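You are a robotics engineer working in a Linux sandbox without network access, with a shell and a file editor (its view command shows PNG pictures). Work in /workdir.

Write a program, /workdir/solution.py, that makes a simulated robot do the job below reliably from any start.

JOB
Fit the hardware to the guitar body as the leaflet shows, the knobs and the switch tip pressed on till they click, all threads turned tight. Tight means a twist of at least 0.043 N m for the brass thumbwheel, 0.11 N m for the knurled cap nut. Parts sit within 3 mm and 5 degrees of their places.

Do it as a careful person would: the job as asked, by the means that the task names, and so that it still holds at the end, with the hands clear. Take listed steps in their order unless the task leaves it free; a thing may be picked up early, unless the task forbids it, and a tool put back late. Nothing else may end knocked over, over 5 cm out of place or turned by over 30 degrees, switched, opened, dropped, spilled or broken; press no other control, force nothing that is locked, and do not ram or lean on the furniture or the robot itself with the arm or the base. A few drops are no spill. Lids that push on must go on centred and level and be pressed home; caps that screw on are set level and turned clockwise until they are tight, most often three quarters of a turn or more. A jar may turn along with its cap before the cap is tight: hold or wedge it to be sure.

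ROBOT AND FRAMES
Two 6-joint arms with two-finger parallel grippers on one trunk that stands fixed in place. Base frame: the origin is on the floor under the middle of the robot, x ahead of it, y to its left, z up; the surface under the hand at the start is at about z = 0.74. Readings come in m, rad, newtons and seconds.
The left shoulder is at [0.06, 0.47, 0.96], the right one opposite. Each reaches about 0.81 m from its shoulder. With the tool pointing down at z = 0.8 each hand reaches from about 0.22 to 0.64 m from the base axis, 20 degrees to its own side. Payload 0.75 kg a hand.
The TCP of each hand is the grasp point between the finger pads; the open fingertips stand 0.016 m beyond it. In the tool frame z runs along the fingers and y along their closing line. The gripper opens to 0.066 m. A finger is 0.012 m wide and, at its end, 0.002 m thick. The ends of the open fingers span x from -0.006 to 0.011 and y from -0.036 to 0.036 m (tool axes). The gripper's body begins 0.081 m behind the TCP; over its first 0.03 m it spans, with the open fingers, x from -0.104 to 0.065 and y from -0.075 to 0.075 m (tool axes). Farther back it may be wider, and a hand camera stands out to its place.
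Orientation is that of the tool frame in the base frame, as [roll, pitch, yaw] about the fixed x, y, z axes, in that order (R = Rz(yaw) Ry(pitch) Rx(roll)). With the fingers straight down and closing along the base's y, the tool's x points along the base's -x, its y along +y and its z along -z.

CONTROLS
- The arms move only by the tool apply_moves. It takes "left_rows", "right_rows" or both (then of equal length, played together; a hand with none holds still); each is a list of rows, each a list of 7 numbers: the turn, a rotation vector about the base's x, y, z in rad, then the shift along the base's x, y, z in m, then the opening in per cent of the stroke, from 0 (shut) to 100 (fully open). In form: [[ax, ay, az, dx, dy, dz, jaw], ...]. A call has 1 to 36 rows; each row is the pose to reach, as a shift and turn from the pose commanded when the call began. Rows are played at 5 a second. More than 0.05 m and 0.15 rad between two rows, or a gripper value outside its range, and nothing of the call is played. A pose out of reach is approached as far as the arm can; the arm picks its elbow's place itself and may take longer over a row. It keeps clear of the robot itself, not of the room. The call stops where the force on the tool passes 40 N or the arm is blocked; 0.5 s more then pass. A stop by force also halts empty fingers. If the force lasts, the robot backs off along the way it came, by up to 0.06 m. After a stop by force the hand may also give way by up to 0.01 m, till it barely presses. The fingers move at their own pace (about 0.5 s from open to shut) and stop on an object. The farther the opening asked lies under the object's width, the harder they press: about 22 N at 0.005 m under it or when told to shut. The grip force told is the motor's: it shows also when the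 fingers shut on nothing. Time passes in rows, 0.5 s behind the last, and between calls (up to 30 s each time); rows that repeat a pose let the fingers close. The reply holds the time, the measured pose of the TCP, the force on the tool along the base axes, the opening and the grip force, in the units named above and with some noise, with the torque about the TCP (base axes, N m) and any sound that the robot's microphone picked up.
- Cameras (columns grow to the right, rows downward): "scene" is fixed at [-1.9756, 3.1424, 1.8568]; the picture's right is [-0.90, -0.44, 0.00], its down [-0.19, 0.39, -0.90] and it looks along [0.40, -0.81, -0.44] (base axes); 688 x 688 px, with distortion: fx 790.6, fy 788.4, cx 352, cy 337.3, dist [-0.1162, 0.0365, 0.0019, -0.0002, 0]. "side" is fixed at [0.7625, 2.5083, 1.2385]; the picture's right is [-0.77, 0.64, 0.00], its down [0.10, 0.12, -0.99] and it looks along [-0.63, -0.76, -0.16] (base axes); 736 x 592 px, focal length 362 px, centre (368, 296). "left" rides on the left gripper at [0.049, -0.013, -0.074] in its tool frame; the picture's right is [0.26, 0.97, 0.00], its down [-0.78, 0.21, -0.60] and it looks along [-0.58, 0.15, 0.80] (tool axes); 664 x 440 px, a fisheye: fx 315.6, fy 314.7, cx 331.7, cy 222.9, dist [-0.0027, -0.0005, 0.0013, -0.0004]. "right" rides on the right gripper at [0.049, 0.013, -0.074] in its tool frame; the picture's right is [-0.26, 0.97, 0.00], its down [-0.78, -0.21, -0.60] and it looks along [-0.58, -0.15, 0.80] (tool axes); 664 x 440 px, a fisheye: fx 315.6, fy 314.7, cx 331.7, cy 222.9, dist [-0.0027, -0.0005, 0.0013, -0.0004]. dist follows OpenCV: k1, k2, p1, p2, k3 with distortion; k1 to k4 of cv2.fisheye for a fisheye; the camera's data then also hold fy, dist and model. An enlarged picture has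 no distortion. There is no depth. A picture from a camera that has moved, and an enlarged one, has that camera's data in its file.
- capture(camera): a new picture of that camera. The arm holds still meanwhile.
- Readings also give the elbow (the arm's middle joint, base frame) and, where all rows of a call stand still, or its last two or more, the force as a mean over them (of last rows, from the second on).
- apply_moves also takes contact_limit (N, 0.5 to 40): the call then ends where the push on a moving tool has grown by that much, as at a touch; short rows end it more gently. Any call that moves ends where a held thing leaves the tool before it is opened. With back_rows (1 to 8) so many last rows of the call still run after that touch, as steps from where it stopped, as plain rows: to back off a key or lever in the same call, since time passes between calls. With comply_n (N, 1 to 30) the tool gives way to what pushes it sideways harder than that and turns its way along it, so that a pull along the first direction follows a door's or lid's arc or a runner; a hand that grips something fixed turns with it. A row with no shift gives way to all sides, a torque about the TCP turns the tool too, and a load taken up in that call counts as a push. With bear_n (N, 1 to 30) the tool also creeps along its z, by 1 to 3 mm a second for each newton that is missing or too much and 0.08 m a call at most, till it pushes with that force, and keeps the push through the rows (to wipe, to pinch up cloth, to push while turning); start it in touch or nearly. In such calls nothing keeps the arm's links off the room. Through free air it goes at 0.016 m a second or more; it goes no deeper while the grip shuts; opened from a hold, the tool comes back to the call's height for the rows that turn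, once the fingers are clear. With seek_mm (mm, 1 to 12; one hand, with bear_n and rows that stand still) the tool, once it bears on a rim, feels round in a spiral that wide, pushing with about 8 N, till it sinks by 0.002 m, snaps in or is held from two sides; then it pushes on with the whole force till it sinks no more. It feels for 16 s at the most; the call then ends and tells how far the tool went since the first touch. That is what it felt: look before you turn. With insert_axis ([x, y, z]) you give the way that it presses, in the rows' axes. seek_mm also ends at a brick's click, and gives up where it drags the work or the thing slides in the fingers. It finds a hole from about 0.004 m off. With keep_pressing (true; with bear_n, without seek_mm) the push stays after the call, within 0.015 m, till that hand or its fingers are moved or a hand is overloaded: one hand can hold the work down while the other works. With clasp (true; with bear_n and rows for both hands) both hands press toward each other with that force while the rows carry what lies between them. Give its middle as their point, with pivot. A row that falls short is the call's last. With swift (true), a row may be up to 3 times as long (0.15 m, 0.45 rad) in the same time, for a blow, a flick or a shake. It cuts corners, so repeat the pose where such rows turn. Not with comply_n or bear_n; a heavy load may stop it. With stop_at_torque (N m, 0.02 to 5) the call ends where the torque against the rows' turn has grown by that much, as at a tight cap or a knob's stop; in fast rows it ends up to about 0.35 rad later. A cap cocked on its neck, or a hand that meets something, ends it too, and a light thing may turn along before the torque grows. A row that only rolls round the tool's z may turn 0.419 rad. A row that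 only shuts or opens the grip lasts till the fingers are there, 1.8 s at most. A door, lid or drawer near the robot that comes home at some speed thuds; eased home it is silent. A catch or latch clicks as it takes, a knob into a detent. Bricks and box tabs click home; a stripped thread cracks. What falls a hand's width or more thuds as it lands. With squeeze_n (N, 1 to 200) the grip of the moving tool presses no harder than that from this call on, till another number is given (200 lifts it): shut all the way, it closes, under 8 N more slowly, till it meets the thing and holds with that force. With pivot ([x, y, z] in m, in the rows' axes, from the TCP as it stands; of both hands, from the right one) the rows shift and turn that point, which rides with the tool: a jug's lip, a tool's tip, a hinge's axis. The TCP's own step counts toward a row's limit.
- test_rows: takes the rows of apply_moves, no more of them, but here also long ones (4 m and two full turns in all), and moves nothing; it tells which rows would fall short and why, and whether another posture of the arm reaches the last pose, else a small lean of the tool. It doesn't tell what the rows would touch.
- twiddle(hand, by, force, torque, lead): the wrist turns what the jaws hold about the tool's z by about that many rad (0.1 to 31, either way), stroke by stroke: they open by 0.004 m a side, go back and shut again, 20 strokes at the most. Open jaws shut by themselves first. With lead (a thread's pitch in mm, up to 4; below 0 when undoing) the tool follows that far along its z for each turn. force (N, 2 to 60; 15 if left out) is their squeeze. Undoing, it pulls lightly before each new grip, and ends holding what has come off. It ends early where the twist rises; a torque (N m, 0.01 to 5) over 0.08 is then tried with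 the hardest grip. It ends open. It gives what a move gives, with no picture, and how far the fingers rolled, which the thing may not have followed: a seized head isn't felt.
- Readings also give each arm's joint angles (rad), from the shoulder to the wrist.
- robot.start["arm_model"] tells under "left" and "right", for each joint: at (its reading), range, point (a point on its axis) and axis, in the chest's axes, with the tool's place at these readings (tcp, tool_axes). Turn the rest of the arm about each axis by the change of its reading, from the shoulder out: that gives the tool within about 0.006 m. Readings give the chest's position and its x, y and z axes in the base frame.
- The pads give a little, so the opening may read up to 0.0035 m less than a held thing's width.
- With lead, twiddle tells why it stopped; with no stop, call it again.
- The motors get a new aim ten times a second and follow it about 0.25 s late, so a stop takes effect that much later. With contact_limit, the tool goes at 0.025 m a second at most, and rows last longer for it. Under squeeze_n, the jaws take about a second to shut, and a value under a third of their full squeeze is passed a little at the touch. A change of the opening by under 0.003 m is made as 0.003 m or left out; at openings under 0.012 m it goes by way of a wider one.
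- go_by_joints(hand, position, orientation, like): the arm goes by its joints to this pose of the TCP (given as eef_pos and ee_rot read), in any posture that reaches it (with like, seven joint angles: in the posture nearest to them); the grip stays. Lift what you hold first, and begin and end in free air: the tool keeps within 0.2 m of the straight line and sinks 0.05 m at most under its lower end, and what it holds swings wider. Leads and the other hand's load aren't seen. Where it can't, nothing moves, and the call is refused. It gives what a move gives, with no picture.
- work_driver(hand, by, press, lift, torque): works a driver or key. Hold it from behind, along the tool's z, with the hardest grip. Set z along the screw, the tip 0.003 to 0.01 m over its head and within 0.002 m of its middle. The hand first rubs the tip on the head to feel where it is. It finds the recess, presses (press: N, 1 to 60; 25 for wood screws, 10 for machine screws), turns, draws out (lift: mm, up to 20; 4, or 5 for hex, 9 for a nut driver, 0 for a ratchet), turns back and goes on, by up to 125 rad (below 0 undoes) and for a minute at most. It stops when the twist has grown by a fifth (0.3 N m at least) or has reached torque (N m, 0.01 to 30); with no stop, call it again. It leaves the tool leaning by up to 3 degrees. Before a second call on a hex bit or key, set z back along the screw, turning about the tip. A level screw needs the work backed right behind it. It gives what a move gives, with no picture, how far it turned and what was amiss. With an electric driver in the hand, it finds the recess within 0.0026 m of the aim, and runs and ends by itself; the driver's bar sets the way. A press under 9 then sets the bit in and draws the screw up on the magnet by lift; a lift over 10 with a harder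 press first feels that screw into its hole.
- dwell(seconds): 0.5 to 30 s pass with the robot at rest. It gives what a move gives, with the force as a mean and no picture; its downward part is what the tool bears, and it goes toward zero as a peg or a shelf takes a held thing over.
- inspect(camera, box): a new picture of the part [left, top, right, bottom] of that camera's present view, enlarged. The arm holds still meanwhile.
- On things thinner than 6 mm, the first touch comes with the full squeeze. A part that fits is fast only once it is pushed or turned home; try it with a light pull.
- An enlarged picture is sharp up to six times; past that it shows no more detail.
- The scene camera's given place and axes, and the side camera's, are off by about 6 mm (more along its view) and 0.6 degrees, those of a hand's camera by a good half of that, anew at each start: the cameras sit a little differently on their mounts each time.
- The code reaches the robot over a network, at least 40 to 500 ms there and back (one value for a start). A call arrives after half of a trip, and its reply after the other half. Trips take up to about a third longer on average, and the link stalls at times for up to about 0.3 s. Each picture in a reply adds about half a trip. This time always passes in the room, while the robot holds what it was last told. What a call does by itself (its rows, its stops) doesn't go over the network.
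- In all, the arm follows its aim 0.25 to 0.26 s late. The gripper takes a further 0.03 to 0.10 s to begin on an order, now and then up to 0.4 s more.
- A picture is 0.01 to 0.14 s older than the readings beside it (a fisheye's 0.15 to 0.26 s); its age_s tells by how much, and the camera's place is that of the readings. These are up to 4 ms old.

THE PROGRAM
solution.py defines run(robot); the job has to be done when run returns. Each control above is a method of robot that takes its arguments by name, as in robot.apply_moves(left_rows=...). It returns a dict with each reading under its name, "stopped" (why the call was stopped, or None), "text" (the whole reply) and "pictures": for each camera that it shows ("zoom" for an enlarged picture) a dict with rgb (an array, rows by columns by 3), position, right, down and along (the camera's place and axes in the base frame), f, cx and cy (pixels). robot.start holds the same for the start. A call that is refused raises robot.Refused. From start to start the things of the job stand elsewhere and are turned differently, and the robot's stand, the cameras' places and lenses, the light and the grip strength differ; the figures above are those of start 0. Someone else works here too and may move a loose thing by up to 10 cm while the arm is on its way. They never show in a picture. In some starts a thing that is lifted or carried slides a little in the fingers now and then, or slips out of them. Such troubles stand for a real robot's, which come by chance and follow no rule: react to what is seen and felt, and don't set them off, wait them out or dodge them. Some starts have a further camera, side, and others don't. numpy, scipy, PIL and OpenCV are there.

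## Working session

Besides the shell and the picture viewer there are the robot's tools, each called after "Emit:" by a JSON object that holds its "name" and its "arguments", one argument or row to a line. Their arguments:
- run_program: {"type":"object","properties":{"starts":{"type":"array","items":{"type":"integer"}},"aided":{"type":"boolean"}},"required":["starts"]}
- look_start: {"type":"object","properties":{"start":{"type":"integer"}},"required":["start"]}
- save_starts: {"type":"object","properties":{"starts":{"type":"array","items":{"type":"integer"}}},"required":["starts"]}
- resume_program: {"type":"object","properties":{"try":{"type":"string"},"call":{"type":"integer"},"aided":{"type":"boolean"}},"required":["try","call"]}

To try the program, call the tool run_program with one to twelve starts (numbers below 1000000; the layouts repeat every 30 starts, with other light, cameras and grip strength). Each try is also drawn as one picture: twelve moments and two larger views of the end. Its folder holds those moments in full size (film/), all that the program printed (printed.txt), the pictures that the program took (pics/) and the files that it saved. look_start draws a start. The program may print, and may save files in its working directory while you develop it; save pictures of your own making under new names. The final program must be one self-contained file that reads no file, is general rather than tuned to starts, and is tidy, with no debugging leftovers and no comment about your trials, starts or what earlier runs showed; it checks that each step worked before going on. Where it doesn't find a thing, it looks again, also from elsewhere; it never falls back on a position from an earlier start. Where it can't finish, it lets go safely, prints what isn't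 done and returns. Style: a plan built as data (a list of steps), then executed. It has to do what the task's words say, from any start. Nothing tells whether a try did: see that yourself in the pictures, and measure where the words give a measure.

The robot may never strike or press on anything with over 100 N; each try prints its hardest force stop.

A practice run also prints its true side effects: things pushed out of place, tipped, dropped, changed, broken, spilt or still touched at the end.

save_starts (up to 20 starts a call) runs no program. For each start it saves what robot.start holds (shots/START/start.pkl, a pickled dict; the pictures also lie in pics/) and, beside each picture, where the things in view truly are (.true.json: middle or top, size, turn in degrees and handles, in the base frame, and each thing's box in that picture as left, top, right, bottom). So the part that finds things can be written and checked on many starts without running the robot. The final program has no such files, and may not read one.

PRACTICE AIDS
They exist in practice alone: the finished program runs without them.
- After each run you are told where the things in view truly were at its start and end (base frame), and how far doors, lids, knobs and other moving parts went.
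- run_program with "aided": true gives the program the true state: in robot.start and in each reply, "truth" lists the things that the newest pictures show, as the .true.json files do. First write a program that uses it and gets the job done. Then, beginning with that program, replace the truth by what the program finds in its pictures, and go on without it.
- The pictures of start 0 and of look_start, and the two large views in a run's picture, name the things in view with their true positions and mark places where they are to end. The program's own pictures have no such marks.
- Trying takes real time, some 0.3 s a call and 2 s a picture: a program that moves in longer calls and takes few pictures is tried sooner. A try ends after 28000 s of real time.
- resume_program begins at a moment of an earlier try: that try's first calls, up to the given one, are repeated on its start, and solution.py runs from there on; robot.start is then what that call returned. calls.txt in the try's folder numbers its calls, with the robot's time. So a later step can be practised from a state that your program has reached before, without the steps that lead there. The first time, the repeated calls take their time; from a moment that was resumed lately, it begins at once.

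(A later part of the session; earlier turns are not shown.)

Emit:
{"name": "run_program", "arguments": {
  "starts": [30,60,90,120,150,180,210,240],
  "aided": true
}}

```text
start 30: the program crashed; ended at 11 s after 10 calls; force stops 0; side effects: none; picture: runs/013_start30/film.png
truly, at the start (base frame, m): cream pickup middle [0.628, 0.224, 0.753], turned -101.0 degrees; black pickup middle [0.517, 0.315, 0.753], turned -168.0 degrees; bridge middle [0.338, 0.093, 0.747], turned -95.0 degrees; stop tailpiece middle [0.641, 0.348, 0.747], turned -99.0 degrees; brass thumbwheel middle [0.493, -0.351, 0.759], turned 71.0 degrees; brass thumbwheel middle [0.478, -0.393, 0.759], turned 71.0 degrees; knurled cap nut middle [0.504, -0.31, 0.747], turned 20.0 degrees; knurled cap nut middle [0.413, -0.457, 0.747], turned 167.0 degrees; control knob middle [0.345, -0.047, 0.748], turned -85.0 degrees; control knob middle [0.268, -0.365, 0.748], turned 123.0 degrees; switch tip middle [0.383, -0.33, 0.748], turned -128.0 degrees; guitar body middle [0.568, -0.064, 0.773], turned -90.0 degrees
truly, at the end (base frame, m): cream pickup middle [0.628, 0.224, 0.753], turned -101.0 degrees; black pickup middle [0.517, 0.315, 0.753], turned -168.0 degrees; bridge middle [0.338, 0.093, 0.747], turned -95.0 degrees; stop tailpiece middle [0.641, 0.348, 0.747], turned -99.0 degrees; brass thumbwheel middle [0.478, -0.393, 0.759], turned 71.0 degrees; knurled cap nut middle [0.413, -0.457, 0.747], turned 167.0 degrees; control knob middle [0.345, -0.047, 0.748], turned -85.0 degrees; control knob middle [0.268, -0.365, 0.748], turned 123.0 degrees; switch tip middle [0.383, -0.33, 0.748], turned -128.0 degrees; guitar body middle [0.568, -0.064, 0.773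], turned -90.0 degrees; pole piece middle [0.225, 0.623, 0.758], turned 90.0 degrees; pole piece middle [0.225, 0.651, 0.758], turned 90.0 degrees; wound coil middle [0.31, 0.655, 0.747], turned -86.0 degrees; drilled block middle [0.225, 0.665, 0.747], turned -90.0 degrees; pickup cover middle [0.4, 0.65, 0.752], turned -93.0 degrees; pole piece middle [0.225, 0.707, 0.758], turned 90.0 degrees
experiment 7
Traceback (most recent call last):
  File "solution.py", line 825, in run
    try: main(robot)
         ~~~~^^^^^^^
  File "solution.py", line 898, in main
    l,a,tr=setup(robot,('left','right') if k>=6 else ('right',))
           ~~~~~^^^^^^^^^^^^^^^^^^^^^^^^^^^^^^^^^^^^^^^^^^^^^^^^
  File "solution.py", line 817, in setup
    a.jump(lean(p,th,az)); a.rest(); g=tr.observe(a,a.look(carry(tr.guitar,FEAT)))
    ~~~~~~^^^^^^^^^^^^^^^
  File "solution.py", line 641, in jump
    self.note(self.robot.go_by_joints(
              ~~~~~~~~~~~~~~~~~~~~~~~^
  File "solution.py", line 790, in call
    try: r=getattr(s.r,name)(**kw)
           ~~~~~~~~~~~~~~~~~^^^^^^
Refused: it found no way there; nothing moved

start 60: the program ran to its end; ended at 251 s after 126 calls; force stops 0; side effects: none; picture: runs/013_start60/film.png
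truly, at the start (base frame, m): cream pickup middle [0.628, 0.224, 0.753], turned -101.0 degrees; black pickup middle [0.517, 0.315, 0.753], turned -168.0 degrees; bridge middle [0.338, 0.093, 0.747], turned -95.0 degrees; stop tailpiece middle [0.641, 0.348, 0.747], turned -99.0 degrees; brass thumbwheel middle [0.493, -0.351, 0.759], turned 71.0 degrees; brass thumbwheel middle [0.478, -0.393, 0.759], turned 71.0 degrees; knurled cap nut middle [0.504, -0.31, 0.747], turned 20.0 degrees; knurled cap nut middle [0.413, -0.457, 0.747], turned 167.0 degrees; control knob middle [0.345, -0.047, 0.748], turned -85.0 degrees; control knob middle [0.268, -0.365, 0.748], turned 123.0 degrees; switch tip middle [0.383, -0.33, 0.748], turned -128.0 degrees; peg board middle [0.507, -0.403, 0.75], turned -109.0 degrees; guitar body middle [0.568, -0.064, 0.773], turned -90.0 degrees
truly, at the end (base frame, m): cream pickup middle [0.628, 0.224, 0.753], turned -101.0 degrees; black pickup middle [0.517, 0.315, 0.753], turned -168.0 degrees; bridge middle [0.338, 0.093, 0.747], turned -95.0 degrees; stop tailpiece middle [0.641, 0.348, 0.747], turned -99.0 degrees; brass thumbwheel middle [0.533, -0.13, 0.787], turned 80.0 degrees; brass thumbwheel middle [0.477, -0.394, 0.759], turned 72.0 degrees; knurled cap nut middle [0.504, -0.31, 0.747], turned 20.0 degrees; knurled cap nut middle [0.413, -0.457, 0.747], turned 167.0 degrees; control knob middle [0.345, -0.047, 0.748], turned -85.0 degrees; switch tip middle [0.383, -0.33, 0.748], turned -128.0 degrees; guitar body middle [0.567, -0.064, 0.773], turned -90.0 degrees; peg board middle [0.505, -0.403, 0.75], turned -108.0 degrees; leaflet middle [0.846, -0.091, 0.873], turned -91.0 degrees; pole piece middle [0.225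, 0.623, 0.758], turned 90.0 degrees; pole piece middle [0.225, 0.651, 0.758], turned 90.0 degrees; wound coil middle [0.31, 0.655, 0.747], turned -86.0 degrees
-0.064, 0.773], -90.0, 0, [0.74, 0.806])
sq 200 turned 5.59 lag 6 t85 tool [ 531.  -129.6  800.4] [  -0.2   -0.4 -122.8] F [ 0.1  0.1 -0.6] [0.02, 0.03, 0.02] w 18.1 24.9  
    ([0.533, -0.13, 0.789], 149.0, 0, [0.785, 0.792]) ([0.567, -0.064, 0.773], -90.0, 0, [0.74, 0.806])
sq 200 turned 5.59 lag 8 t108 tool [ 531.6 -129.5  800.7] [  -0.2   -0.2 -122.8] F [6.3 4.3 2.3] [-0.03, 0.11, 0.06] w 18.1 25.0  
    ([0.533, -0.13, 0.788], -169.0, 0, [0.785, 0.792]) ([0.567, -0.064, 0.773], -90.0, 0, [0.74, 0.806])
sq 200 turned 5.59 lag 6 t130 tool [ 531.3 -129.9  798.9] [  -0.4   -0.2 -122.9] F [1.7 0.8 0.3] [0.01, 0.01, 0.1] w 18.1 25.1  
    ([0.533, -0.13, 0.787], -124.0, 0, [0.784, 0.791]) ([0.567, -0.064, 0.773], -90.0, 0, [0.74, 0.806])
sq 200 turned 2.72 lag 2882 t144 tool [ 531.1 -129.9  798.5] [-0.3  0.2 41.9] F [-4.8 -3.8  0.3] [0.11, -0.09, -0.12] w 18.1 24.7 stopped in row 24 (right hand): the torque grew by the amount asked; the commanded pose is now the measured one 
    ([0.533, -0.13, 0.787], 86.0, 0, [0.784, 0.791]) ([0.567, -0.064, 0.773], -90.0, 0, [0.74, 0.806])
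sq 200 turned 5.59 lag 6 t168 tool [ 536.1 -123.2  820.8] [  -1.2   -1.7 -122.3] F [1.1 1.4 0.6] [-0.03, 0.02, 0.05] w 0.0 19.0  
    ([0.533, -0.13, 0.787], 86.0, 0, [0.784, 0.791]) ([0.567, -0.064, 0.773], -90.0, 0, [0.74, 0.806])
sq 200 turned 5.60 lag -1 t193 tool [ 536.5 -122.9  823.2] [  -0.6   -1.6 -122.7] F [2.9 1.6 0.6] [-0.04, 0.0, 0.06] w 0.0 19.5  
    ([0.533, -0.13, 0.787], 86.0, 0, [0.784, 0.791]) ([0.567, -0.064, 0.773], -90.0, 0, [0.74, 0.806])
sq 200 turned 5.60 lag -4 t219 tool [ 535.6 -122.1  827.1] [  -0.2   -1.6 -122.7] F [-6.1 -5.4  0.2] [0.05, 0.01, 0.06] w 0.0 19.5  
    ([0.533, -0.13, 0.787], 86.0, 0, [0.784, 0.791]) ([0.567, -0.064, 0.773], -90.0, 0, [0.74, 0.806])
sq 200 turned 1.01 lag -10 t230 tool [ 535.3 -131.5  811.8] [ -1.1  -1.7 -20.1] F [-6.7 -5.6 -0.8] [0.07, -0.08, 0.07] w 4.3 25.2  
    ([0.533, -0.13, 0.787], 86.0, 0, [0.784, 0.791]) ([0.567, -0.065, 0.773], -90.0, 0, [0.74, 0.806])
sq 200 turned 1.01 lag -13 t240 tool [ 534.6 -131.2  811.8] [ -1.2  -1.7 -20.2] F [-6.4 -5.6 -0.6] [0.07, -0.03, 0.11] w 4.3 25.0  
    ([0.533, -0.13, 0.787], 86.0, 0, [0.784, 0.791]) ([0.567, -0.064, 0.773], -90.0, 0, [0.74, 0.806])
sq 200 turned 1.01 lag -11 t250 tool [ 530.  -129.2  806.2] [ -1.8  -0.7 -19.8] F [-8.2 -6.2 -3.8] [0.27, -0.01, 0.02] w 4.4 25.0  
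    ([0.533, -0.13, 0.787], 80.0, 0, [0.784, 0.791]) ([0.567, -0.064, 0.773], -90.0, 0, [0.74, 0.806])

start 90: the program ran to its end; ended at 110 s after 80 calls; force stops 0; side effects: none; picture: runs/013_start90/film.png
truly, at the start (base frame, m): cream pickup middle [0.628, 0.224, 0.753], turned -101.0 degrees; black pickup middle [0.517, 0.315, 0.753], turned -168.0 degrees; bridge middle [0.338, 0.093, 0.747], turned -95.0 degrees; stop tailpiece middle [0.641, 0.348, 0.747], turned -99.0 degrees; brass thumbwheel middle [0.493, -0.351, 0.759], turned 71.0 degrees; brass thumbwheel middle [0.478, -0.393, 0.759], turned 71.0 degrees; knurled cap nut middle [0.504, -0.31, 0.747], turned 20.0 degrees; knurled cap nut middle [0.413, -0.457, 0.747], turned 167.0 degrees; control knob middle [0.345, -0.047, 0.748], turned -85.0 degrees; control knob middle [0.268, -0.365, 0.748], turned 123.0 degrees; switch tip middle [0.383, -0.33, 0.748], turned -128.0 degrees; peg board middle [0.507, -0.403, 0.75], turned -109.0 degrees; guitar body middle [0.568, -0.064, 0.773], turned -90.0 degrees
truly, at the end (base frame, m): cream pickup middle [0.628, 0.224, 0.753], turned -101.0 degrees; black pickup middle [0.517, 0.315, 0.753], turned -168.0 degrees; bridge middle [0.338, 0.093, 0.747], turned -95.0 degrees; stop tailpiece middle [0.641, 0.348, 0.747], turned -99.0 degrees; knurled cap nut middle [0.504, -0.31, 0.747], turned 20.0 degrees; control knob middle [0.462, -0.134, 0.794], turned -100.0 degrees; switch tip middle [0.482, -0.072, 0.804], turned -101.0 degrees; guitar body middle [0.568, -0.064, 0.773], turned -90.0 degrees; pole piece middle [0.225, 0.623, 0.758], turned 90.0 degrees; peg board middle [0.507, -0.403, 0.75], turned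 -109.0 degrees; pole piece middle [0.225, 0.651, 0.758], turned 90.0 degrees; leaflet middle [0.846, -0.091, 0.873], turned -91.0 degrees; wound coil middle [0.31, 0.655, 0.747], turned -86.0 degrees; drilled block middle [0.225, 0.665, 0.747], turned -90.0 degrees; pickup cover middle [0.4, 0.65, 0.752], turned -93.0 degrees; pole piece middle [0.225, 0.707, 0.758], turned 90.0 degrees
 -4.9  9.2 -5.1] t59 tool [ 463.6 -131.   805.1] [ 0.2 -0.8 34.7] F [-6.9 -6.3 20.8] [-0.14, 0.2, 0.03] w 21.3 32.7  heard: snap
    ([0.462, -0.134, 0.794], -98.0, 1, [0.785, 0.802]) ([0.568, -0.064, 0.773], -90.0, 0, [0.74, 0.806])
bear 28 miss [-2.6 -1.6 14.  -8.7 15.1 -6.6] t63 tool [ 464.9 -130.5  802.2] [ 0.3 -1.2 34.8] F [-10.5  -7.8  29.1] [-0.26, 0.32, 0.04] w 21.1 33.0  
    ([0.462, -0.134, 0.794], -100.0, 1, [0.785, 0.802]) ([0.568, -0.064, 0.773], -90.0, 0, [0.74, 0.806])
    ([0.462, -0.134, 0.794], -100.0, 0, [0.785, 0.802]) ([0.568, -0.064, 0.773], -90.0, 0, [0.74, 0.806])
gripped t77 tool [ 384.9 -329.2  757.6] [ 0.1 -0.1 17.1] F [0.9 0.3 0.8] [-0.04, 0.04, -0.01] w 9.9 32.4  
seen [-0.2  0.   0.1  0.8 -0.4  1.8]
    ([0.481, -0.072, 0.819], -111.0, 0, [0.81, 0.828]) ([0.568, -0.064, 0.773], -90.0, 0, [0.74, 0.806])
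h -0.006 miss [-0.3 -0.2 -3.8 -3.   0.6  1.6] t86 tool [481.8 -70.8 820.7] [ 0.3 -0.2 34.3] F [-0.3 -0.3  3.7] [-0.1, 0.08, -0.04] w 9.9 32.9  
h -0.012 miss [-0.4 -0.5 -7.7 -3.   0.7 -0.3] t88 tool [481.9 -70.5 818.6] [ 0.3 -0.2 34.4] F [-2.6 -3.2  8.4] [-0.08, 0.18, -0.04] w 9.9 32.8  
h -0.02 miss [-0.3 -0.3 -9.9 -2.9  8.  -2.2] t90 tool [481.8 -70.6 812.7] [ 0.2 -0.6 34.5] F [-1.5 -0.1 13.4] [-0.13, 0.23, 0.0] w 9.6 33.3  heard: snap
    ([0.482, -0.072, 0.804], -110.0, 1, [0.796, 0.813]) ([0.568, -0.064, 0.773], -90.0, 0, [0.74, 0.806])
bear 6 miss [-0.1 -0.3 10.  -1.4  7.7 -1.3] t94 tool [481.6 -70.6 812.8] [ 0.1 -0.5 34.5] F [-3.9 -2.2  8.1] [0.0, 0.06, 0.03] w 9.6 32.8  
    ([0.482, -0.072, 0.804], -110.0, 1, [0.796, 0.813]) ([0.568, -0.064, 0.773], -90.0, 0, [0.74, 0.806])
bear 12 miss [-0.2 -0.3 10.1 -1.4  7.7 -1.3] t98 tool [481.7 -70.6 812.7] [ 0.1 -0.5 34.5] F [-2.6 -2.2 13. ] [-0.1, 0.15, 0.01] w 9.6 33.2  
    ([0.482, -0.072, 0.804], -110.0, 1, [0.796, 0.813]) ([0.568, -0.064, 0.773], -90.0, 0, [0.74, 0.806])
bear 20 miss [-0.9 -0.9 10.7 -4.1 11.9 -1. ] t102 tool [482.3 -70.  812.1] [ 0.2 -0.8 34.5] F [-7.6 -5.7 20.9] [-0.22, 0.29, -0.04] w 9.6 32.9  
    ([0.482, -0.072, 0.804], -106.0, 2, [0.795, 0.813]) ([0.568, -0.064, 0.773], -90.0, 0, [0.74, 0.806])
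bear 28 miss [ -5.6  -4.1  21.7 -17.5  27.1   0.2] t106 tool [487.1 -66.9 801.1] [ 0.7 -1.9 34.4] F [-9.7 -9.6 27.4] [-0.26, 0.36, 0.03] w 9.1 33.0  
    ([0.482, -0.072, 0.804], -101.0, 1, [0.796, 0.813]) ([0.568, -0.064, 0.773], -90.0, 0, [0.74, 0.806])
    ([0.482, -0.072, 0.804], -101.0, 0, [0.796, 0.813]) ([0.568, -0.064, 0.773], -90.0, 0, [0.74, 0.806])

start 120: the program ran to its end; ended at 111 s after 81 calls; force stops 2, the hardest at 46 N; side effects: none; picture: runs/013_start120/film.png
truly, at the start (base frame, m): cream pickup middle [0.628, 0.224, 0.753], turned -101.0 degrees; black pickup middle [0.517, 0.315, 0.753], turned -168.0 degrees; bridge middle [0.338, 0.093, 0.747], turned -95.0 degrees; stop tailpiece middle [0.641, 0.348, 0.747], turned -99.0 degrees; brass thumbwheel middle [0.493, -0.351, 0.759], turned 71.0 degrees; brass thumbwheel middle [0.478, -0.393, 0.759], turned 71.0 degrees; knurled cap nut middle [0.504, -0.31, 0.747], turned 20.0 degrees; knurled cap nut middle [0.413, -0.457, 0.747], turned 167.0 degrees; control knob middle [0.345, -0.047, 0.748], turned -85.0 degrees; control knob middle [0.268, -0.365, 0.748], turned 123.0 degrees; switch tip middle [0.383, -0.33, 0.748], turned -128.0 degrees; guitar body middle [0.568, -0.064, 0.773], turned -90.0 degrees; peg board middle [0.507, -0.403, 0.75], turned -109.0 degrees
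truly, at the end (base frame, m): cream pickup middle [0.628, 0.224, 0.753], turned -101.0 degrees; black pickup middle [0.517, 0.315, 0.753], turned -168.0 degrees; bridge middle [0.338, 0.093, 0.747], turned -95.0 degrees; stop tailpiece middle [0.641, 0.348, 0.747], turned -99.0 degrees; knurled cap nut middle [0.504, -0.31, 0.747], turned 20.0 degrees; control knob middle [0.462, -0.134, 0.794], turned -101.0 degrees; switch tip middle [0.482, -0.072, 0.804], turned -101.0 degrees; guitar body middle [0.568, -0.064, 0.773], turned -90.0 degrees; pole piece middle [0.225, 0.623, 0.758], turned 90.0 degrees; pole piece middle [0.225, 0.651, 0.758], turned 90.0 degrees; peg board middle [0.507, -0.403, 0.75], turned -109.0 degrees; leaflet middle [0.846, -0.091, 0.873], turned -91.0 degrees; wound coil middle [0.31, 0.655, 0.747], turned -86.0 degrees; drilled block middle [0.225, 0.665, 0.747], turned -90.0 degrees; pickup cover middle [0.4, 0.65, 0.752], turned -93.0 degrees; pole piece middle [0.225, 0.707, 0.758], turned 90.0 degrees
.0, 0, [0.74, 0.806])
    ([0.462, -0.134, 0.794], -101.0, 0, [0.785, 0.802]) ([0.568, -0.064, 0.773], -90.0, 0, [0.74, 0.806])
gripped t76 tool [ 384.6 -329.4  758.2] [-0.1  0.4 17.2] F [ 0.7 -1.1  0.7] [0.05, -0.06, -0.01] w 9.8 32.1  stops so far: 1, the hardest at 46 N
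seen [-0.2 -0.   0.5  0.9 -1.3  0.4]
    ([0.481, -0.073, 0.821], -110.0, 0, [0.812, 0.829]) ([0.568, -0.064, 0.773], -90.0, 0, [0.74, 0.806])
h -0.006 miss [-1.1 -0.3 -3.1 -6.1  6.3 -0.3] t94 tool [482.1 -70.7 820.8] [ 0.1 -0.2 34.5] F [2.7 0.6 2.8] [-0.02, 0.01, -0.02] w 9.5 31.8  stops so far: 1, the hardest at 46 N
h -0.012 miss [-1.2 -0.6 -7.2 -6.3  8.5 -0. ] t96 tool [482.2 -70.4 818.9] [ 0.  -0.3 34.5] F [-5.1 -4.7  6.5] [0.02, 0.03, 0.04] w 9.5 32.8  stops so far: 1, the hardest at 46 N
h -0.02 miss [-1.4 -0.9 -9.3 -5.3  9.1  2.4] t99 tool [482.5 -70.2 813. ] [-0.  -0.3 34.3] F [-5.3 -4.7  8.7] [0.03, 0.04, 0.03] w 9.8 32.4  heard: snap | stops so far: 1, the hardest at 46 N
    ([0.482, -0.072, 0.804], -104.0, 0, [0.796, 0.813]) ([0.568, -0.064, 0.773], -90.0, 0, [0.74, 0.806])
h -0.03 miss [-2.5 -1.6 12.1 -6.3 14.4  4.7] t101 tool [483.6 -69.5 811.6] [-0.1 -0.6 34.2] F [-7.2 -6.5 21.3] [-0.18, 0.26, 0.01] w 9.8 32.0  stops so far: 1, the hardest at 46 N
    ([0.482, -0.072, 0.804], -103.0, 3, [0.795, 0.813]) ([0.568, -0.064, 0.773], -90.0, 0, [0.74, 0.806])
h -0.04 miss [ -5.9  -4.1  22.8 -17.8  28.5   3.9] t103 tool [487.  -67.  800.9] [ 0.3 -1.6 34.2] F [-3.  -3.3 21.7] [-0.15, 0.28, 0.03] w 9.5 31.5  stops so far: 1, the hardest at 46 N
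    ([0.482, -0.072, 0.804], -101.0, 0, [0.796, 0.813]) ([0.568, -0.064, 0.773], -90.0, 0, [0.74, 0.806])
h -0.055 miss [ -6.5  -4.4  23.1 -19.9  31.8   4.2] t105 tool [487.5 -66.7 800.6] [ 0.4 -1.8 34.2] F [-7.8 -9.1 36.4] [-0.37, 0.6, 0.05] w 9.0 31.9  stops so far: 1, the hardest at 46 N
    ([0.482, -0.072, 0.804], -101.0, 2, [0.796, 0.813]) ([0.568, -0.064, 0.773], -90.0, 0, [0.74, 0.806])
h -0.07 miss [ -5.9  -4.   22.5 -19.4  27.4   5.9] t106 tool [487.  -67.1 801.2] [ 0.4 -1.6 34.1] F [-5.  -4.2 -0.1] [0.01, -0.02, 0.02] w 9.0 32.5 stopped in row 2 (right hand): the force on the tool passed its limit at 43 N (the readings are from after the stop); the commanded pose is now the measured one stops so far: 2, the hardest at 46 N
    ([0.482, -0.072, 0.804], -101.0, 2, [0.796, 0.813]) ([0.568, -0.064, 0.773], -90.0, 0, [0.74, 0.806])
    ([0.482, -0.072, 0.804], -101.0, 1, [0.796, 0.813]) ([0.568, -0.064, 0.773], -90.0, 0, [0.74, 0.806])

start 150: the program ran to its end; ended at 275 s after 133 calls; force stops 0; side effects: none; picture: runs/013_start150/film.png
truly, at the start (base frame, m): cream pickup middle [0.628, 0.224, 0.753], turned -101.0 degrees; black pickup middle [0.517, 0.315, 0.753], turned -168.0 degrees; bridge middle [0.338, 0.093, 0.747], turned -95.0 degrees; stop tailpiece middle [0.641, 0.348, 0.747], turned -99.0 degrees; brass thumbwheel middle [0.493, -0.351, 0.759], turned 71.0 degrees; brass thumbwheel middle [0.478, -0.393, 0.759], turned 71.0 degrees; knurled cap nut middle [0.504, -0.31, 0.747], turned 20.0 degrees; knurled cap nut middle [0.413, -0.457, 0.747], turned 167.0 degrees; control knob middle [0.345, -0.047, 0.748], turned -85.0 degrees; control knob middle [0.268, -0.365, 0.748], turned 123.0 degrees; switch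 tip middle [0.383, -0.33, 0.748], turned -128.0 degrees; peg board middle [0.507, -0.403, 0.75], turned -109.0 degrees; guitar body middle [0.568, -0.064, 0.773], turned -90.0 degrees
truly, at the end (base frame, m): cream pickup middle [0.628, 0.224, 0.753], turned -101.0 degrees; black pickup middle [0.517, 0.315, 0.753], turned -168.0 degrees; bridge middle [0.338, 0.093, 0.747], turned -95.0 degrees; stop tailpiece middle [0.641, 0.348, 0.747], turned -99.0 degrees; brass thumbwheel middle [0.533, -0.13, 0.787], turned 88.0 degrees; brass thumbwheel middle [0.477, -0.393, 0.759], turned 72.0 degrees; knurled cap nut middle [0.504, -0.31, 0.747], turned 20.0 degrees; knurled cap nut middle [0.413, -0.457, 0.747], turned 167.0 degrees; control knob middle [0.345, -0.047, 0.748], turned -85.0 degrees; switch tip middle [0.383, -0.33, 0.748], turned -128.0 degrees; guitar body middle [0.568, -0.064, 0.773], turned -90.0 degrees; peg board middle [0.506, -0.403, 0.75], turned -108.0 degrees; leaflet middle [0.846, -0.091, 0.873], turned -91.0 degrees; pole piece middle [0.225, 0.623, 0.758], turned 90.0 degrees; pole piece middle [0.225, 0.651, 0.758], turned 90.0 degrees; wound coil middle [0.31, 0.655, 0.747], turned -86.0 degrees
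0.773], -90.0, 0, [0.74, 0.806])
sq 200 turned 5.60 lag 4 t104 tool [ 530.3 -131.1  802. ] [  -0.3    0.2 -123.2] F [-5.9 -3.9 -0.3] [-0.05, 0.0, 0.03] w 19.2 32.6  
    ([0.533, -0.13, 0.789], 163.0, 0, [0.785, 0.792]) ([0.567, -0.064, 0.773], -90.0, 0, [0.74, 0.806])
sq 200 turned 5.60 lag 3 t126 tool [ 530.6 -130.6  800. ] [   0.2    0.3 -123.2] F [-0.3 -1.8  0. ] [0.04, -0.1, 0.02] w 18.5 33.3  
    ([0.533, -0.13, 0.788], -160.0, 0, [0.785, 0.792]) ([0.567, -0.064, 0.773], -90.0, 0, [0.74, 0.806])
sq 200 turned 5.59 lag 6 t148 tool [ 530.5 -130.9  800.3] [   0.     0.1 -123. ] F [-1.4 -0.7  1.4] [-0.04, -0.16, 0.04] w 18.2 32.9  
    ([0.533, -0.13, 0.787], -123.0, 0, [0.784, 0.791]) ([0.567, -0.064, 0.773], -90.0, 0, [0.74, 0.806])
sq 200 turned 2.69 lag 2912 t166 tool [ 530.  -130.6  800.7] [ 0.1 -0.  43.6] F [-4.9 -4.1 -0.1] [0.08, -0.08, -0.1] w 17.8 32.3 stopped in row 24 (right hand): the torque grew by the amount asked; the commanded pose is now the measured one 
    ([0.533, -0.13, 0.787], 88.0, 0, [0.784, 0.791]) ([0.567, -0.064, 0.773], -90.0, 0, [0.74, 0.806])
sq 200 turned 5.60 lag 5 t190 tool [ 536.7 -123.1  821. ] [  -0.5   -0.8 -122.5] F [3.7 3.2 0.1] [-0.03, 0.04, 0.0] w 0.0 25.8  
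    ([0.533, -0.13, 0.787], 88.0, 0, [0.784, 0.791]) ([0.567, -0.064, 0.773], -90.0, 0, [0.74, 0.806])
sq 200 turned 5.60 lag 0 t213 tool [ 536.  -122.8  823.4] [   0.    -1.  -122.6] F [-3.2 -2.1  0.5] [-0.06, 0.02, 0.04] w 0.0 26.0  
    ([0.533, -0.13, 0.787], 88.0, 0, [0.784, 0.791]) ([0.567, -0.064, 0.773], -90.0, 0, [0.74, 0.806])
sq 200 turned 5.60 lag -4 t237 tool [ 536.5 -122.   826.7] [   0.5   -1.1 -122.7] F [-3.8 -3.6  1. ] [-0.06, 0.02, -0.03] w 0.0 25.9  
    ([0.533, -0.13, 0.787], 88.0, 0, [0.784, 0.791]) ([0.567, -0.064, 0.773], -90.0, 0, [0.74, 0.806])
sq 200 turned 1.01 lag -14 t250 tool [ 536.5 -132.   813.2] [ -0.3  -2.1 -20.4] F [-5.6 -5.  -1.3] [0.0, -0.11, 0.08] w 4.2 32.9  
    ([0.533, -0.13, 0.787], 88.0, 0, [0.784, 0.791]) ([0.568, -0.064, 0.773], -90.0, 0, [0.74, 0.806])
sq 200 turned 1.01 lag -14 t262 tool [ 531.5 -130.1  806.3] [ -0.9  -1.1 -20.2] F [-6.3 -4.7 -1.7] [0.17, -0.07, 0.1] w 4.2 32.8  
    ([0.533, -0.13, 0.787], 88.0, 0, [0.784, 0.791]) ([0.568, -0.064, 0.773], -90.0, 0, [0.74, 0.806])
sq 200 turned 1.00 lag -5 t274 tool [ 534.4 -131.1  809.8] [ -0.7  -1.1 -20. ] F [-5.7 -5.6 -0.1] [0.07, -0.12, 0.1] w 4.2 32.7  
    ([0.533, -0.13, 0.787], 88.0, 0, [0.784, 0.791]) ([0.568, -0.064, 0.773], -90.0, 0, [0.74, 0.806])

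start 180: the program crashed; ended at 12 s after 10 calls; force stops 0; side effects: none; picture: runs/013_start180/film.png
truly, at the start (base frame, m): cream pickup middle [0.628, 0.224, 0.753], turned -101.0 degrees; black pickup middle [0.517, 0.315, 0.753], turned -168.0 degrees; bridge middle [0.338, 0.093, 0.747], turned -95.0 degrees; stop tailpiece middle [0.641, 0.348, 0.747], turned -99.0 degrees; brass thumbwheel middle [0.493, -0.351, 0.759], turned 71.0 degrees; brass thumbwheel middle [0.478, -0.393, 0.759], turned 71.0 degrees; knurled cap nut middle [0.504, -0.31, 0.747], turned 20.0 degrees; knurled cap nut middle [0.413, -0.457, 0.747], turned 167.0 degrees; control knob middle [0.345, -0.047, 0.748], turned -85.0 degrees; control knob middle [0.268, -0.365, 0.748], turned 123.0 degrees; switch tip middle [0.383, -0.33, 0.748], turned -128.0 degrees; peg board middle [0.507, -0.403, 0.75], turned -109.0 degrees; guitar body middle [0.568, -0.064, 0.773], turned -90.0 degrees
truly, at the end (base frame, m): cream pickup middle [0.628, 0.224, 0.753], turned -101.0 degrees; black pickup middle [0.517, 0.315, 0.753], turned -168.0 degrees; bridge middle [0.338, 0.093, 0.747], turned -95.0 degrees; stop tailpiece middle [0.641, 0.348, 0.747], turned -99.0 degrees; knurled cap nut middle [0.413, -0.457, 0.747], turned 167.0 degrees; control knob middle [0.345, -0.047, 0.748], turned -85.0 degrees; control knob middle [0.268, -0.365, 0.748], turned 123.0 degrees; switch tip middle [0.383, -0.33, 0.748], turned -128.0 degrees; guitar body middle [0.568, -0.064, 0.773], turned -90.0 degrees; pole piece middle [0.225, 0.623, 0.758], turned 90.0 degrees; pole piece middle [0.225, 0.651, 0.758], turned 90.0 degrees; wound coil middle [0.31, 0.655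, 0.747], turned -86.0 degrees; drilled block middle [0.225, 0.665, 0.747], turned -90.0 degrees; pickup cover middle [0.4, 0.65, 0.752], turned -93.0 degrees; pole piece middle [0.225, 0.707, 0.758], turned 90.0 degrees; peg board middle [0.507, -0.403, 0.75], turned -109.0 degrees
experiment 6
Traceback (most recent call last):
  File "solution.py", line 825, in run
    try: main(robot)
         ~~~~^^^^^^^
  File "solution.py", line 898, in main
    l,a,tr=setup(robot,('left','right') if k>=6 else ('right',))
           ~~~~~^^^^^^^^^^^^^^^^^^^^^^^^^^^^^^^^^^^^^^^^^^^^^^^^
  File "solution.py", line 817, in setup
    a.jump(lean(p,th,az)); a.rest(); g=tr.observe(a,a.look(carry(tr.guitar,FEAT)))
    ~~~~~~^^^^^^^^^^^^^^^
  File "solution.py", line 641, in jump
    self.note(self.robot.go_by_joints(
              ~~~~~~~~~~~~~~~~~~~~~~~^
  File "solution.py", line 790, in call
    try: r=getattr(s.r,name)(**kw)
           ~~~~~~~~~~~~~~~~~^^^^^^
Refused: it found no way there; nothing moved

start 210: the program ran to its end; ended at 199 s after 153 calls; force stops 0; side effects: none; picture: runs/013_start210/film.png
truly, at the start (base frame, m): cream pickup middle [0.628, 0.224, 0.753], turned -101.0 degrees; black pickup middle [0.516, 0.315, 0.753], turned -168.0 degrees; bridge middle [0.338, 0.093, 0.747], turned -95.0 degrees; stop tailpiece middle [0.641, 0.349, 0.747], turned -99.0 degrees; brass thumbwheel middle [0.493, -0.35, 0.759], turned 71.0 degrees; brass thumbwheel middle [0.478, -0.393, 0.759], turned 71.0 degrees; knurled cap nut middle [0.504, -0.31, 0.747], turned 20.0 degrees; knurled cap nut middle [0.413, -0.457, 0.747], turned 167.0 degrees; control knob middle [0.345, -0.047, 0.748], turned -85.0 degrees; control knob middle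 [0.268, -0.365, 0.748], turned 123.0 degrees; switch tip middle [0.383, -0.33, 0.748], turned -128.0 degrees; guitar body middle [0.568, -0.064, 0.773], turned -90.0 degrees; peg board middle [0.507, -0.403, 0.75], turned -109.0 degrees
truly, at the end (base frame, m): cream pickup middle [0.628, 0.224, 0.753], turned -101.0 degrees; black pickup middle [0.516, 0.315, 0.753], turned -168.0 degrees; bridge middle [0.338, 0.093, 0.747], turned -95.0 degrees; stop tailpiece middle [0.641, 0.349, 0.747], turned -99.0 degrees; brass thumbwheel middle [0.493, -0.35, 0.759], turned 71.0 degrees; brass thumbwheel middle [0.478, -0.393, 0.759], turned 71.0 degrees; knurled cap nut middle [0.504, -0.31, 0.747], turned 20.0 degrees; knurled cap nut middle [0.528, -0.177, 0.806], turned 175.0 degrees; control knob middle [0.345, -0.047, 0.748], turned -85.0 degrees; switch tip middle [0.383, -0.33, 0.748], turned -128.0 degrees; guitar body middle [0.566, -0.065, 0.773], turned -90.0 degrees; peg board middle [0.507, -0.403, 0.75], turned -109.0 degrees; leaflet middle [0.846, -0.09, 0.873], turned -91.0 degrees; pole piece middle [0.225, 0.623, 0.758], turned 90.0 degrees; pole piece middle [0.225, 0.651, 0.758], turned 90.0 degrees; wound coil middle [0.31, 0.655, 0.747], turned -86.0 degrees
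4 tool [ 527.1 -176.6  816.5] [-0.2  0.  -6.1] F [-1.8 -0.8 -0.6] [0.05, -0.05, 0.02] w 17.2 5.7  
    ([0.527, -0.176, 0.807], -178.0, 0, [0.8, 0.813]) ([0.566, -0.065, 0.773], -90.0, 0, [0.74, 0.806])
sq 5 turned 0.69 lag 5 t134 tool [ 525.7 -176.3  816.7] [-0.3  0.4 -6.3] F [-4.2 -3.2  0.6] [0.01, -0.04, 0.03] w 17.8 6.1  
    ([0.527, -0.176, 0.807], 145.0, 0, [0.8, 0.813]) ([0.566, -0.065, 0.773], -90.0, 0, [0.74, 0.806])
sq 5 turned 0.70 lag 3 t142 tool [ 526.3 -176.3  815.5] [-0.2  0.2 -6.5] F [1.3 1.3 1.9] [0.0, 0.01, 0.0] w 17.2 4.9  
    ([0.527, -0.176, 0.807], 121.0, 0, [0.8, 0.813]) ([0.566, -0.065, 0.773], -90.0, 0, [0.74, 0.806])
sq 8 turned 0.69 lag 8 t149 tool [ 526.5 -176.4  816.4] [-0.2  0.3 -6.2] F [-3.2 -1.2  0. ] [0.02, -0.07, 0.03] w 17.2 5.1  
    ([0.527, -0.176, 0.806], 88.0, 0, [0.8, 0.813]) ([0.566, -0.065, 0.773], -90.0, 0, [0.74, 0.806])
sq 8 turned 0.69 lag 5 t156 tool [ 526.7 -176.4  816.4] [-0.2  0.2 -6.3] F [-1.8 -1.6  0.4] [0.03, 0.01, 0.05] w 17.2 7.7  
    ([0.527, -0.176, 0.806], 49.0, 0, [0.8, 0.813]) ([0.566, -0.065, 0.773], -90.0, 0, [0.74, 0.806])
sq 12 turned 0.69 lag 6 t163 tool [ 526.8 -176.4  816.3] [-0.1  0.2 -6.3] F [-2.9 -1.  -0.3] [0.08, -0.07, 0.05] w 17.2 10.8  
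    ([0.527, -0.176, 0.806], 9.0, 0, [0.8, 0.813]) ([0.566, -0.065, 0.773], -90.0, 0, [0.74, 0.806])
sq 12 turned 0.69 lag 6 t170 tool [ 527.9 -176.7  816.6] [-0.   0.1 -6.5] F [-0.5 -0.4 -0.2] [0.06, -0.07, 0.08] w 17.5 11.0  
    ([0.527, -0.176, 0.806], -31.0, 0, [0.799, 0.813]) ([0.566, -0.065, 0.773], -90.0, 0, [0.74, 0.806])
sq 16 turned 0.69 lag 6 t177 tool [ 527.4 -176.8  815.9] [-0.1  0.  -6.3] F [-2.8 -2.  -0.4] [0.01, -0.05, 0.06] w 17.2 16.0  
    ([0.527, -0.176, 0.806], -71.0, 0, [0.799, 0.813]) ([0.566, -0.065, 0.773], -90.0, 0, [0.74, 0.806])
sq 200 turned 0.69 lag 5 t185 tool [ 526.8 -176.7  816.7] [-0.1  0.3 -6.5] F [-3.5 -2.8 -0.4] [0.05, -0.03, 0.06] w 16.8 26.9  
    ([0.527, -0.177, 0.806], -110.0, 0, [0.799, 0.813]) ([0.566, -0.065, 0.773], -90.0, 0, [0.74, 0.806])
sq 200 turned 0.69 lag 6 t191 tool [ 527.1 -177.   817. ] [-0.1  0.1 -6.3] F [-0.1 -0.1  0.2] [-0.04, 0.05, 0.04] w 16.5 26.6  
    ([0.527, -0.177, 0.806], -146.0, 0, [0.799, 0.813]) ([0.566, -0.065, 0.773], -90.0, 0, [0.74, 0.806])
sq 200 turned 0.69 lag 10 t198 tool [ 526.5 -176.8  816.5] [-0.2  0.2 -6.1] F [-2.1 -1.5  0.5] [0.03, -0.02, 0.03] w 16.5 26.7  
    ([0.528, -0.177, 0.806], 175.0, 0, [0.799, 0.812]) ([0.566, -0.065, 0.773], -90.0, 0, [0.74, 0.806])

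start 240: the program ran to its end; ended at 236 s after 182 calls; force stops 0; side effects: none; picture: runs/013_start240/film.png
truly, at the start (base frame, m): cream pickup middle [0.628, 0.224, 0.753], turned -101.0 degrees; black pickup middle [0.517, 0.315, 0.753], turned -168.0 degrees; bridge middle [0.338, 0.093, 0.747], turned -95.0 degrees; stop tailpiece middle [0.641, 0.348, 0.747], turned -99.0 degrees; brass thumbwheel middle [0.493, -0.351, 0.759], turned 71.0 degrees; brass thumbwheel middle [0.478, -0.393, 0.759], turned 71.0 degrees; knurled cap nut middle [0.504, -0.31, 0.747], turned 20.0 degrees; knurled cap nut middle [0.413, -0.457, 0.747], turned 167.0 degrees; control knob middle [0.345, -0.047, 0.748], turned -85.0 degrees; control knob middle [0.268, -0.365, 0.748], turned 123.0 degrees; switch tip middle [0.383, -0.33, 0.748], turned -128.0 degrees; peg board middle [0.507, -0.403, 0.75], turned -109.0 degrees; guitar body middle [0.568, -0.064, 0.773], turned -90.0 degrees
truly, at the end (base frame, m): cream pickup middle [0.628, 0.224, 0.753], turned -101.0 degrees; black pickup middle [0.517, 0.315, 0.753], turned -168.0 degrees; bridge middle [0.338, 0.093, 0.747], turned -95.0 degrees; stop tailpiece middle [0.641, 0.348, 0.747], turned -99.0 degrees; brass thumbwheel middle [0.492, -0.351, 0.759], turned 60.0 degrees; brass thumbwheel middle [0.478, -0.393, 0.759], turned 71.0 degrees; knurled cap nut middle [0.504, -0.31, 0.747], turned 20.0 degrees; control knob middle [0.345, -0.047, 0.748], turned -85.0 degrees; guitar body middle [0.567, -0.064, 0.773], turned -90.0 degrees; peg board middle [0.506, -0.403, 0.75], turned -109.0 degrees; leaflet middle [0.846, -0.091, 0.873], turned -91.0 degrees; pole piece middle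 [0.225, 0.623, 0.758], turned 90.0 degrees; pole piece middle [0.225, 0.651, 0.758], turned 90.0 degrees; wound coil middle [0.31, 0.655, 0.747], turned -86.0 degrees; drilled block middle [0.225, 0.665, 0.747], turned -90.0 degrees; pickup cover middle [0.4, 0.65, 0.752], turned -93.0 degrees
  
    ([0.492, -0.351, 0.759], 60.0, 0, [0.756, 0.763]) ([0.568, -0.064, 0.773], -90.0, 0, [0.74, 0.806])
sq 5 turned 0.69 lag 13 t147 tool [ 537.6 -123.7  834.5] [ 0.8 -0.2 -2.4] F [-2.9 -3.   0.5] [-0.08, 0.0, 0.01] w 0.0 14.9  
    ([0.492, -0.351, 0.759], 60.0, 0, [0.756, 0.763]) ([0.568, -0.064, 0.773], -90.0, 0, [0.74, 0.806])
sq 5 turned 0.69 lag 10 t158 tool [ 536.5 -123.7  833. ] [ 1.1 -0.3 -2.6] F [-7.  -4.6  0.3] [0.01, -0.09, 0.07] w 0.0 5.9  
    ([0.492, -0.351, 0.759], 60.0, 0, [0.756, 0.763]) ([0.568, -0.064, 0.773], -90.0, 0, [0.74, 0.806])
sq 8 turned 0.69 lag 15 t168 tool [ 535.9 -123.3  830.2] [ 1.  -0.  -2.3] F [-6.8 -4.2  0.7] [0.05, -0.1, 0.03] w 0.0 13.9  
    ([0.492, -0.351, 0.759], 60.0, 0, [0.756, 0.763]) ([0.568, -0.064, 0.773], -90.0, 0, [0.74, 0.806])
sq 8 turned 0.69 lag 14 t178 tool [ 534.1 -124.5  825.9] [ 1.1 -0.  -2.4] F [-3.1 -2.4  0.8] [0.0, 0.01, 0.06] w 0.0 15.0  
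    ([0.492, -0.351, 0.759], 60.0, 0, [0.756, 0.763]) ([0.568, -0.064, 0.773], -90.0, 0, [0.74, 0.806])
sq 12 turned 0.69 lag 15 t188 tool [ 532.2 -125.2  823.7] [ 0.8  0.5 -2.3] F [-7.5 -3.9  1.1] [0.02, 0.01, 0.04] w 0.0 0.9  
    ([0.492, -0.351, 0.759], 60.0, 0, [0.756, 0.763]) ([0.568, -0.064, 0.773], -90.0, 0, [0.74, 0.806])
sq 12 turned 0.69 lag 13 t197 tool [ 533.  -126.2  822.2] [ 0.6  0.5 -2.5] F [-7.  -5.2 -0.3] [0.0, -0.06, 0.06] w 0.6 0.1  
    ([0.492, -0.351, 0.759], 60.0, 0, [0.756, 0.763]) ([0.568, -0.064, 0.773], -90.0, 0, [0.74, 0.806])
sq 16 turned 0.51 lag 188 t207 tool [ 531.9 -129.   818.9] [0.4 0.7 7.4] F [-0.8 -1.4  0.4] [0.02, -0.09, -0.01] w 0.0 19.7 stopped in row 6 (right hand): the held thing left the tool; the commanded pose is now the measured one 
    ([0.492, -0.351, 0.759], 60.0, 0, [0.756, 0.763]) ([0.568, -0.064, 0.773], -90.0, 0, [0.74, 0.806])
sq 200 turned 0.69 lag 7 t216 tool [ 531.8 -130.1  811.9] [ 2.1 -1.3 -3.2] F [1.5 1.5 1.3] [-0.04, 0.06, 0.08] w 4.2 25.2  
    ([0.492, -0.351, 0.759], 60.0, 0, [0.756, 0.763]) ([0.567, -0.064, 0.773], -90.0, 0, [0.74, 0.806])
sq 200 turned 0.70 lag 1 t226 tool [ 531.  -129.7  808.9] [ 1.5 -1.3 -3.2] F [4.1 2.7 2.1] [-0.16, 0.1, 0.06] w 4.5 24.9  
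    ([0.492, -0.351, 0.759], 60.0, 0, [0.756, 0.763]) ([0.567, -0.064, 0.773], -90.0, 0, [0.74, 0.806])
sq 200 turned 0.70 lag -2 t235 tool [ 528.6 -129.3  806.7] [ 0.7 -0.8 -3. ] F [-3.3 -1.5  0. ] [-0.1, -0.03, 0.04] w 4.5 25.1  
    ([0.492, -0.351, 0.759], 60.0, 0, [0.756, 0.763]) ([0.567, -0.064, 0.773], -90.0, 0, [0.74, 0.806])
```

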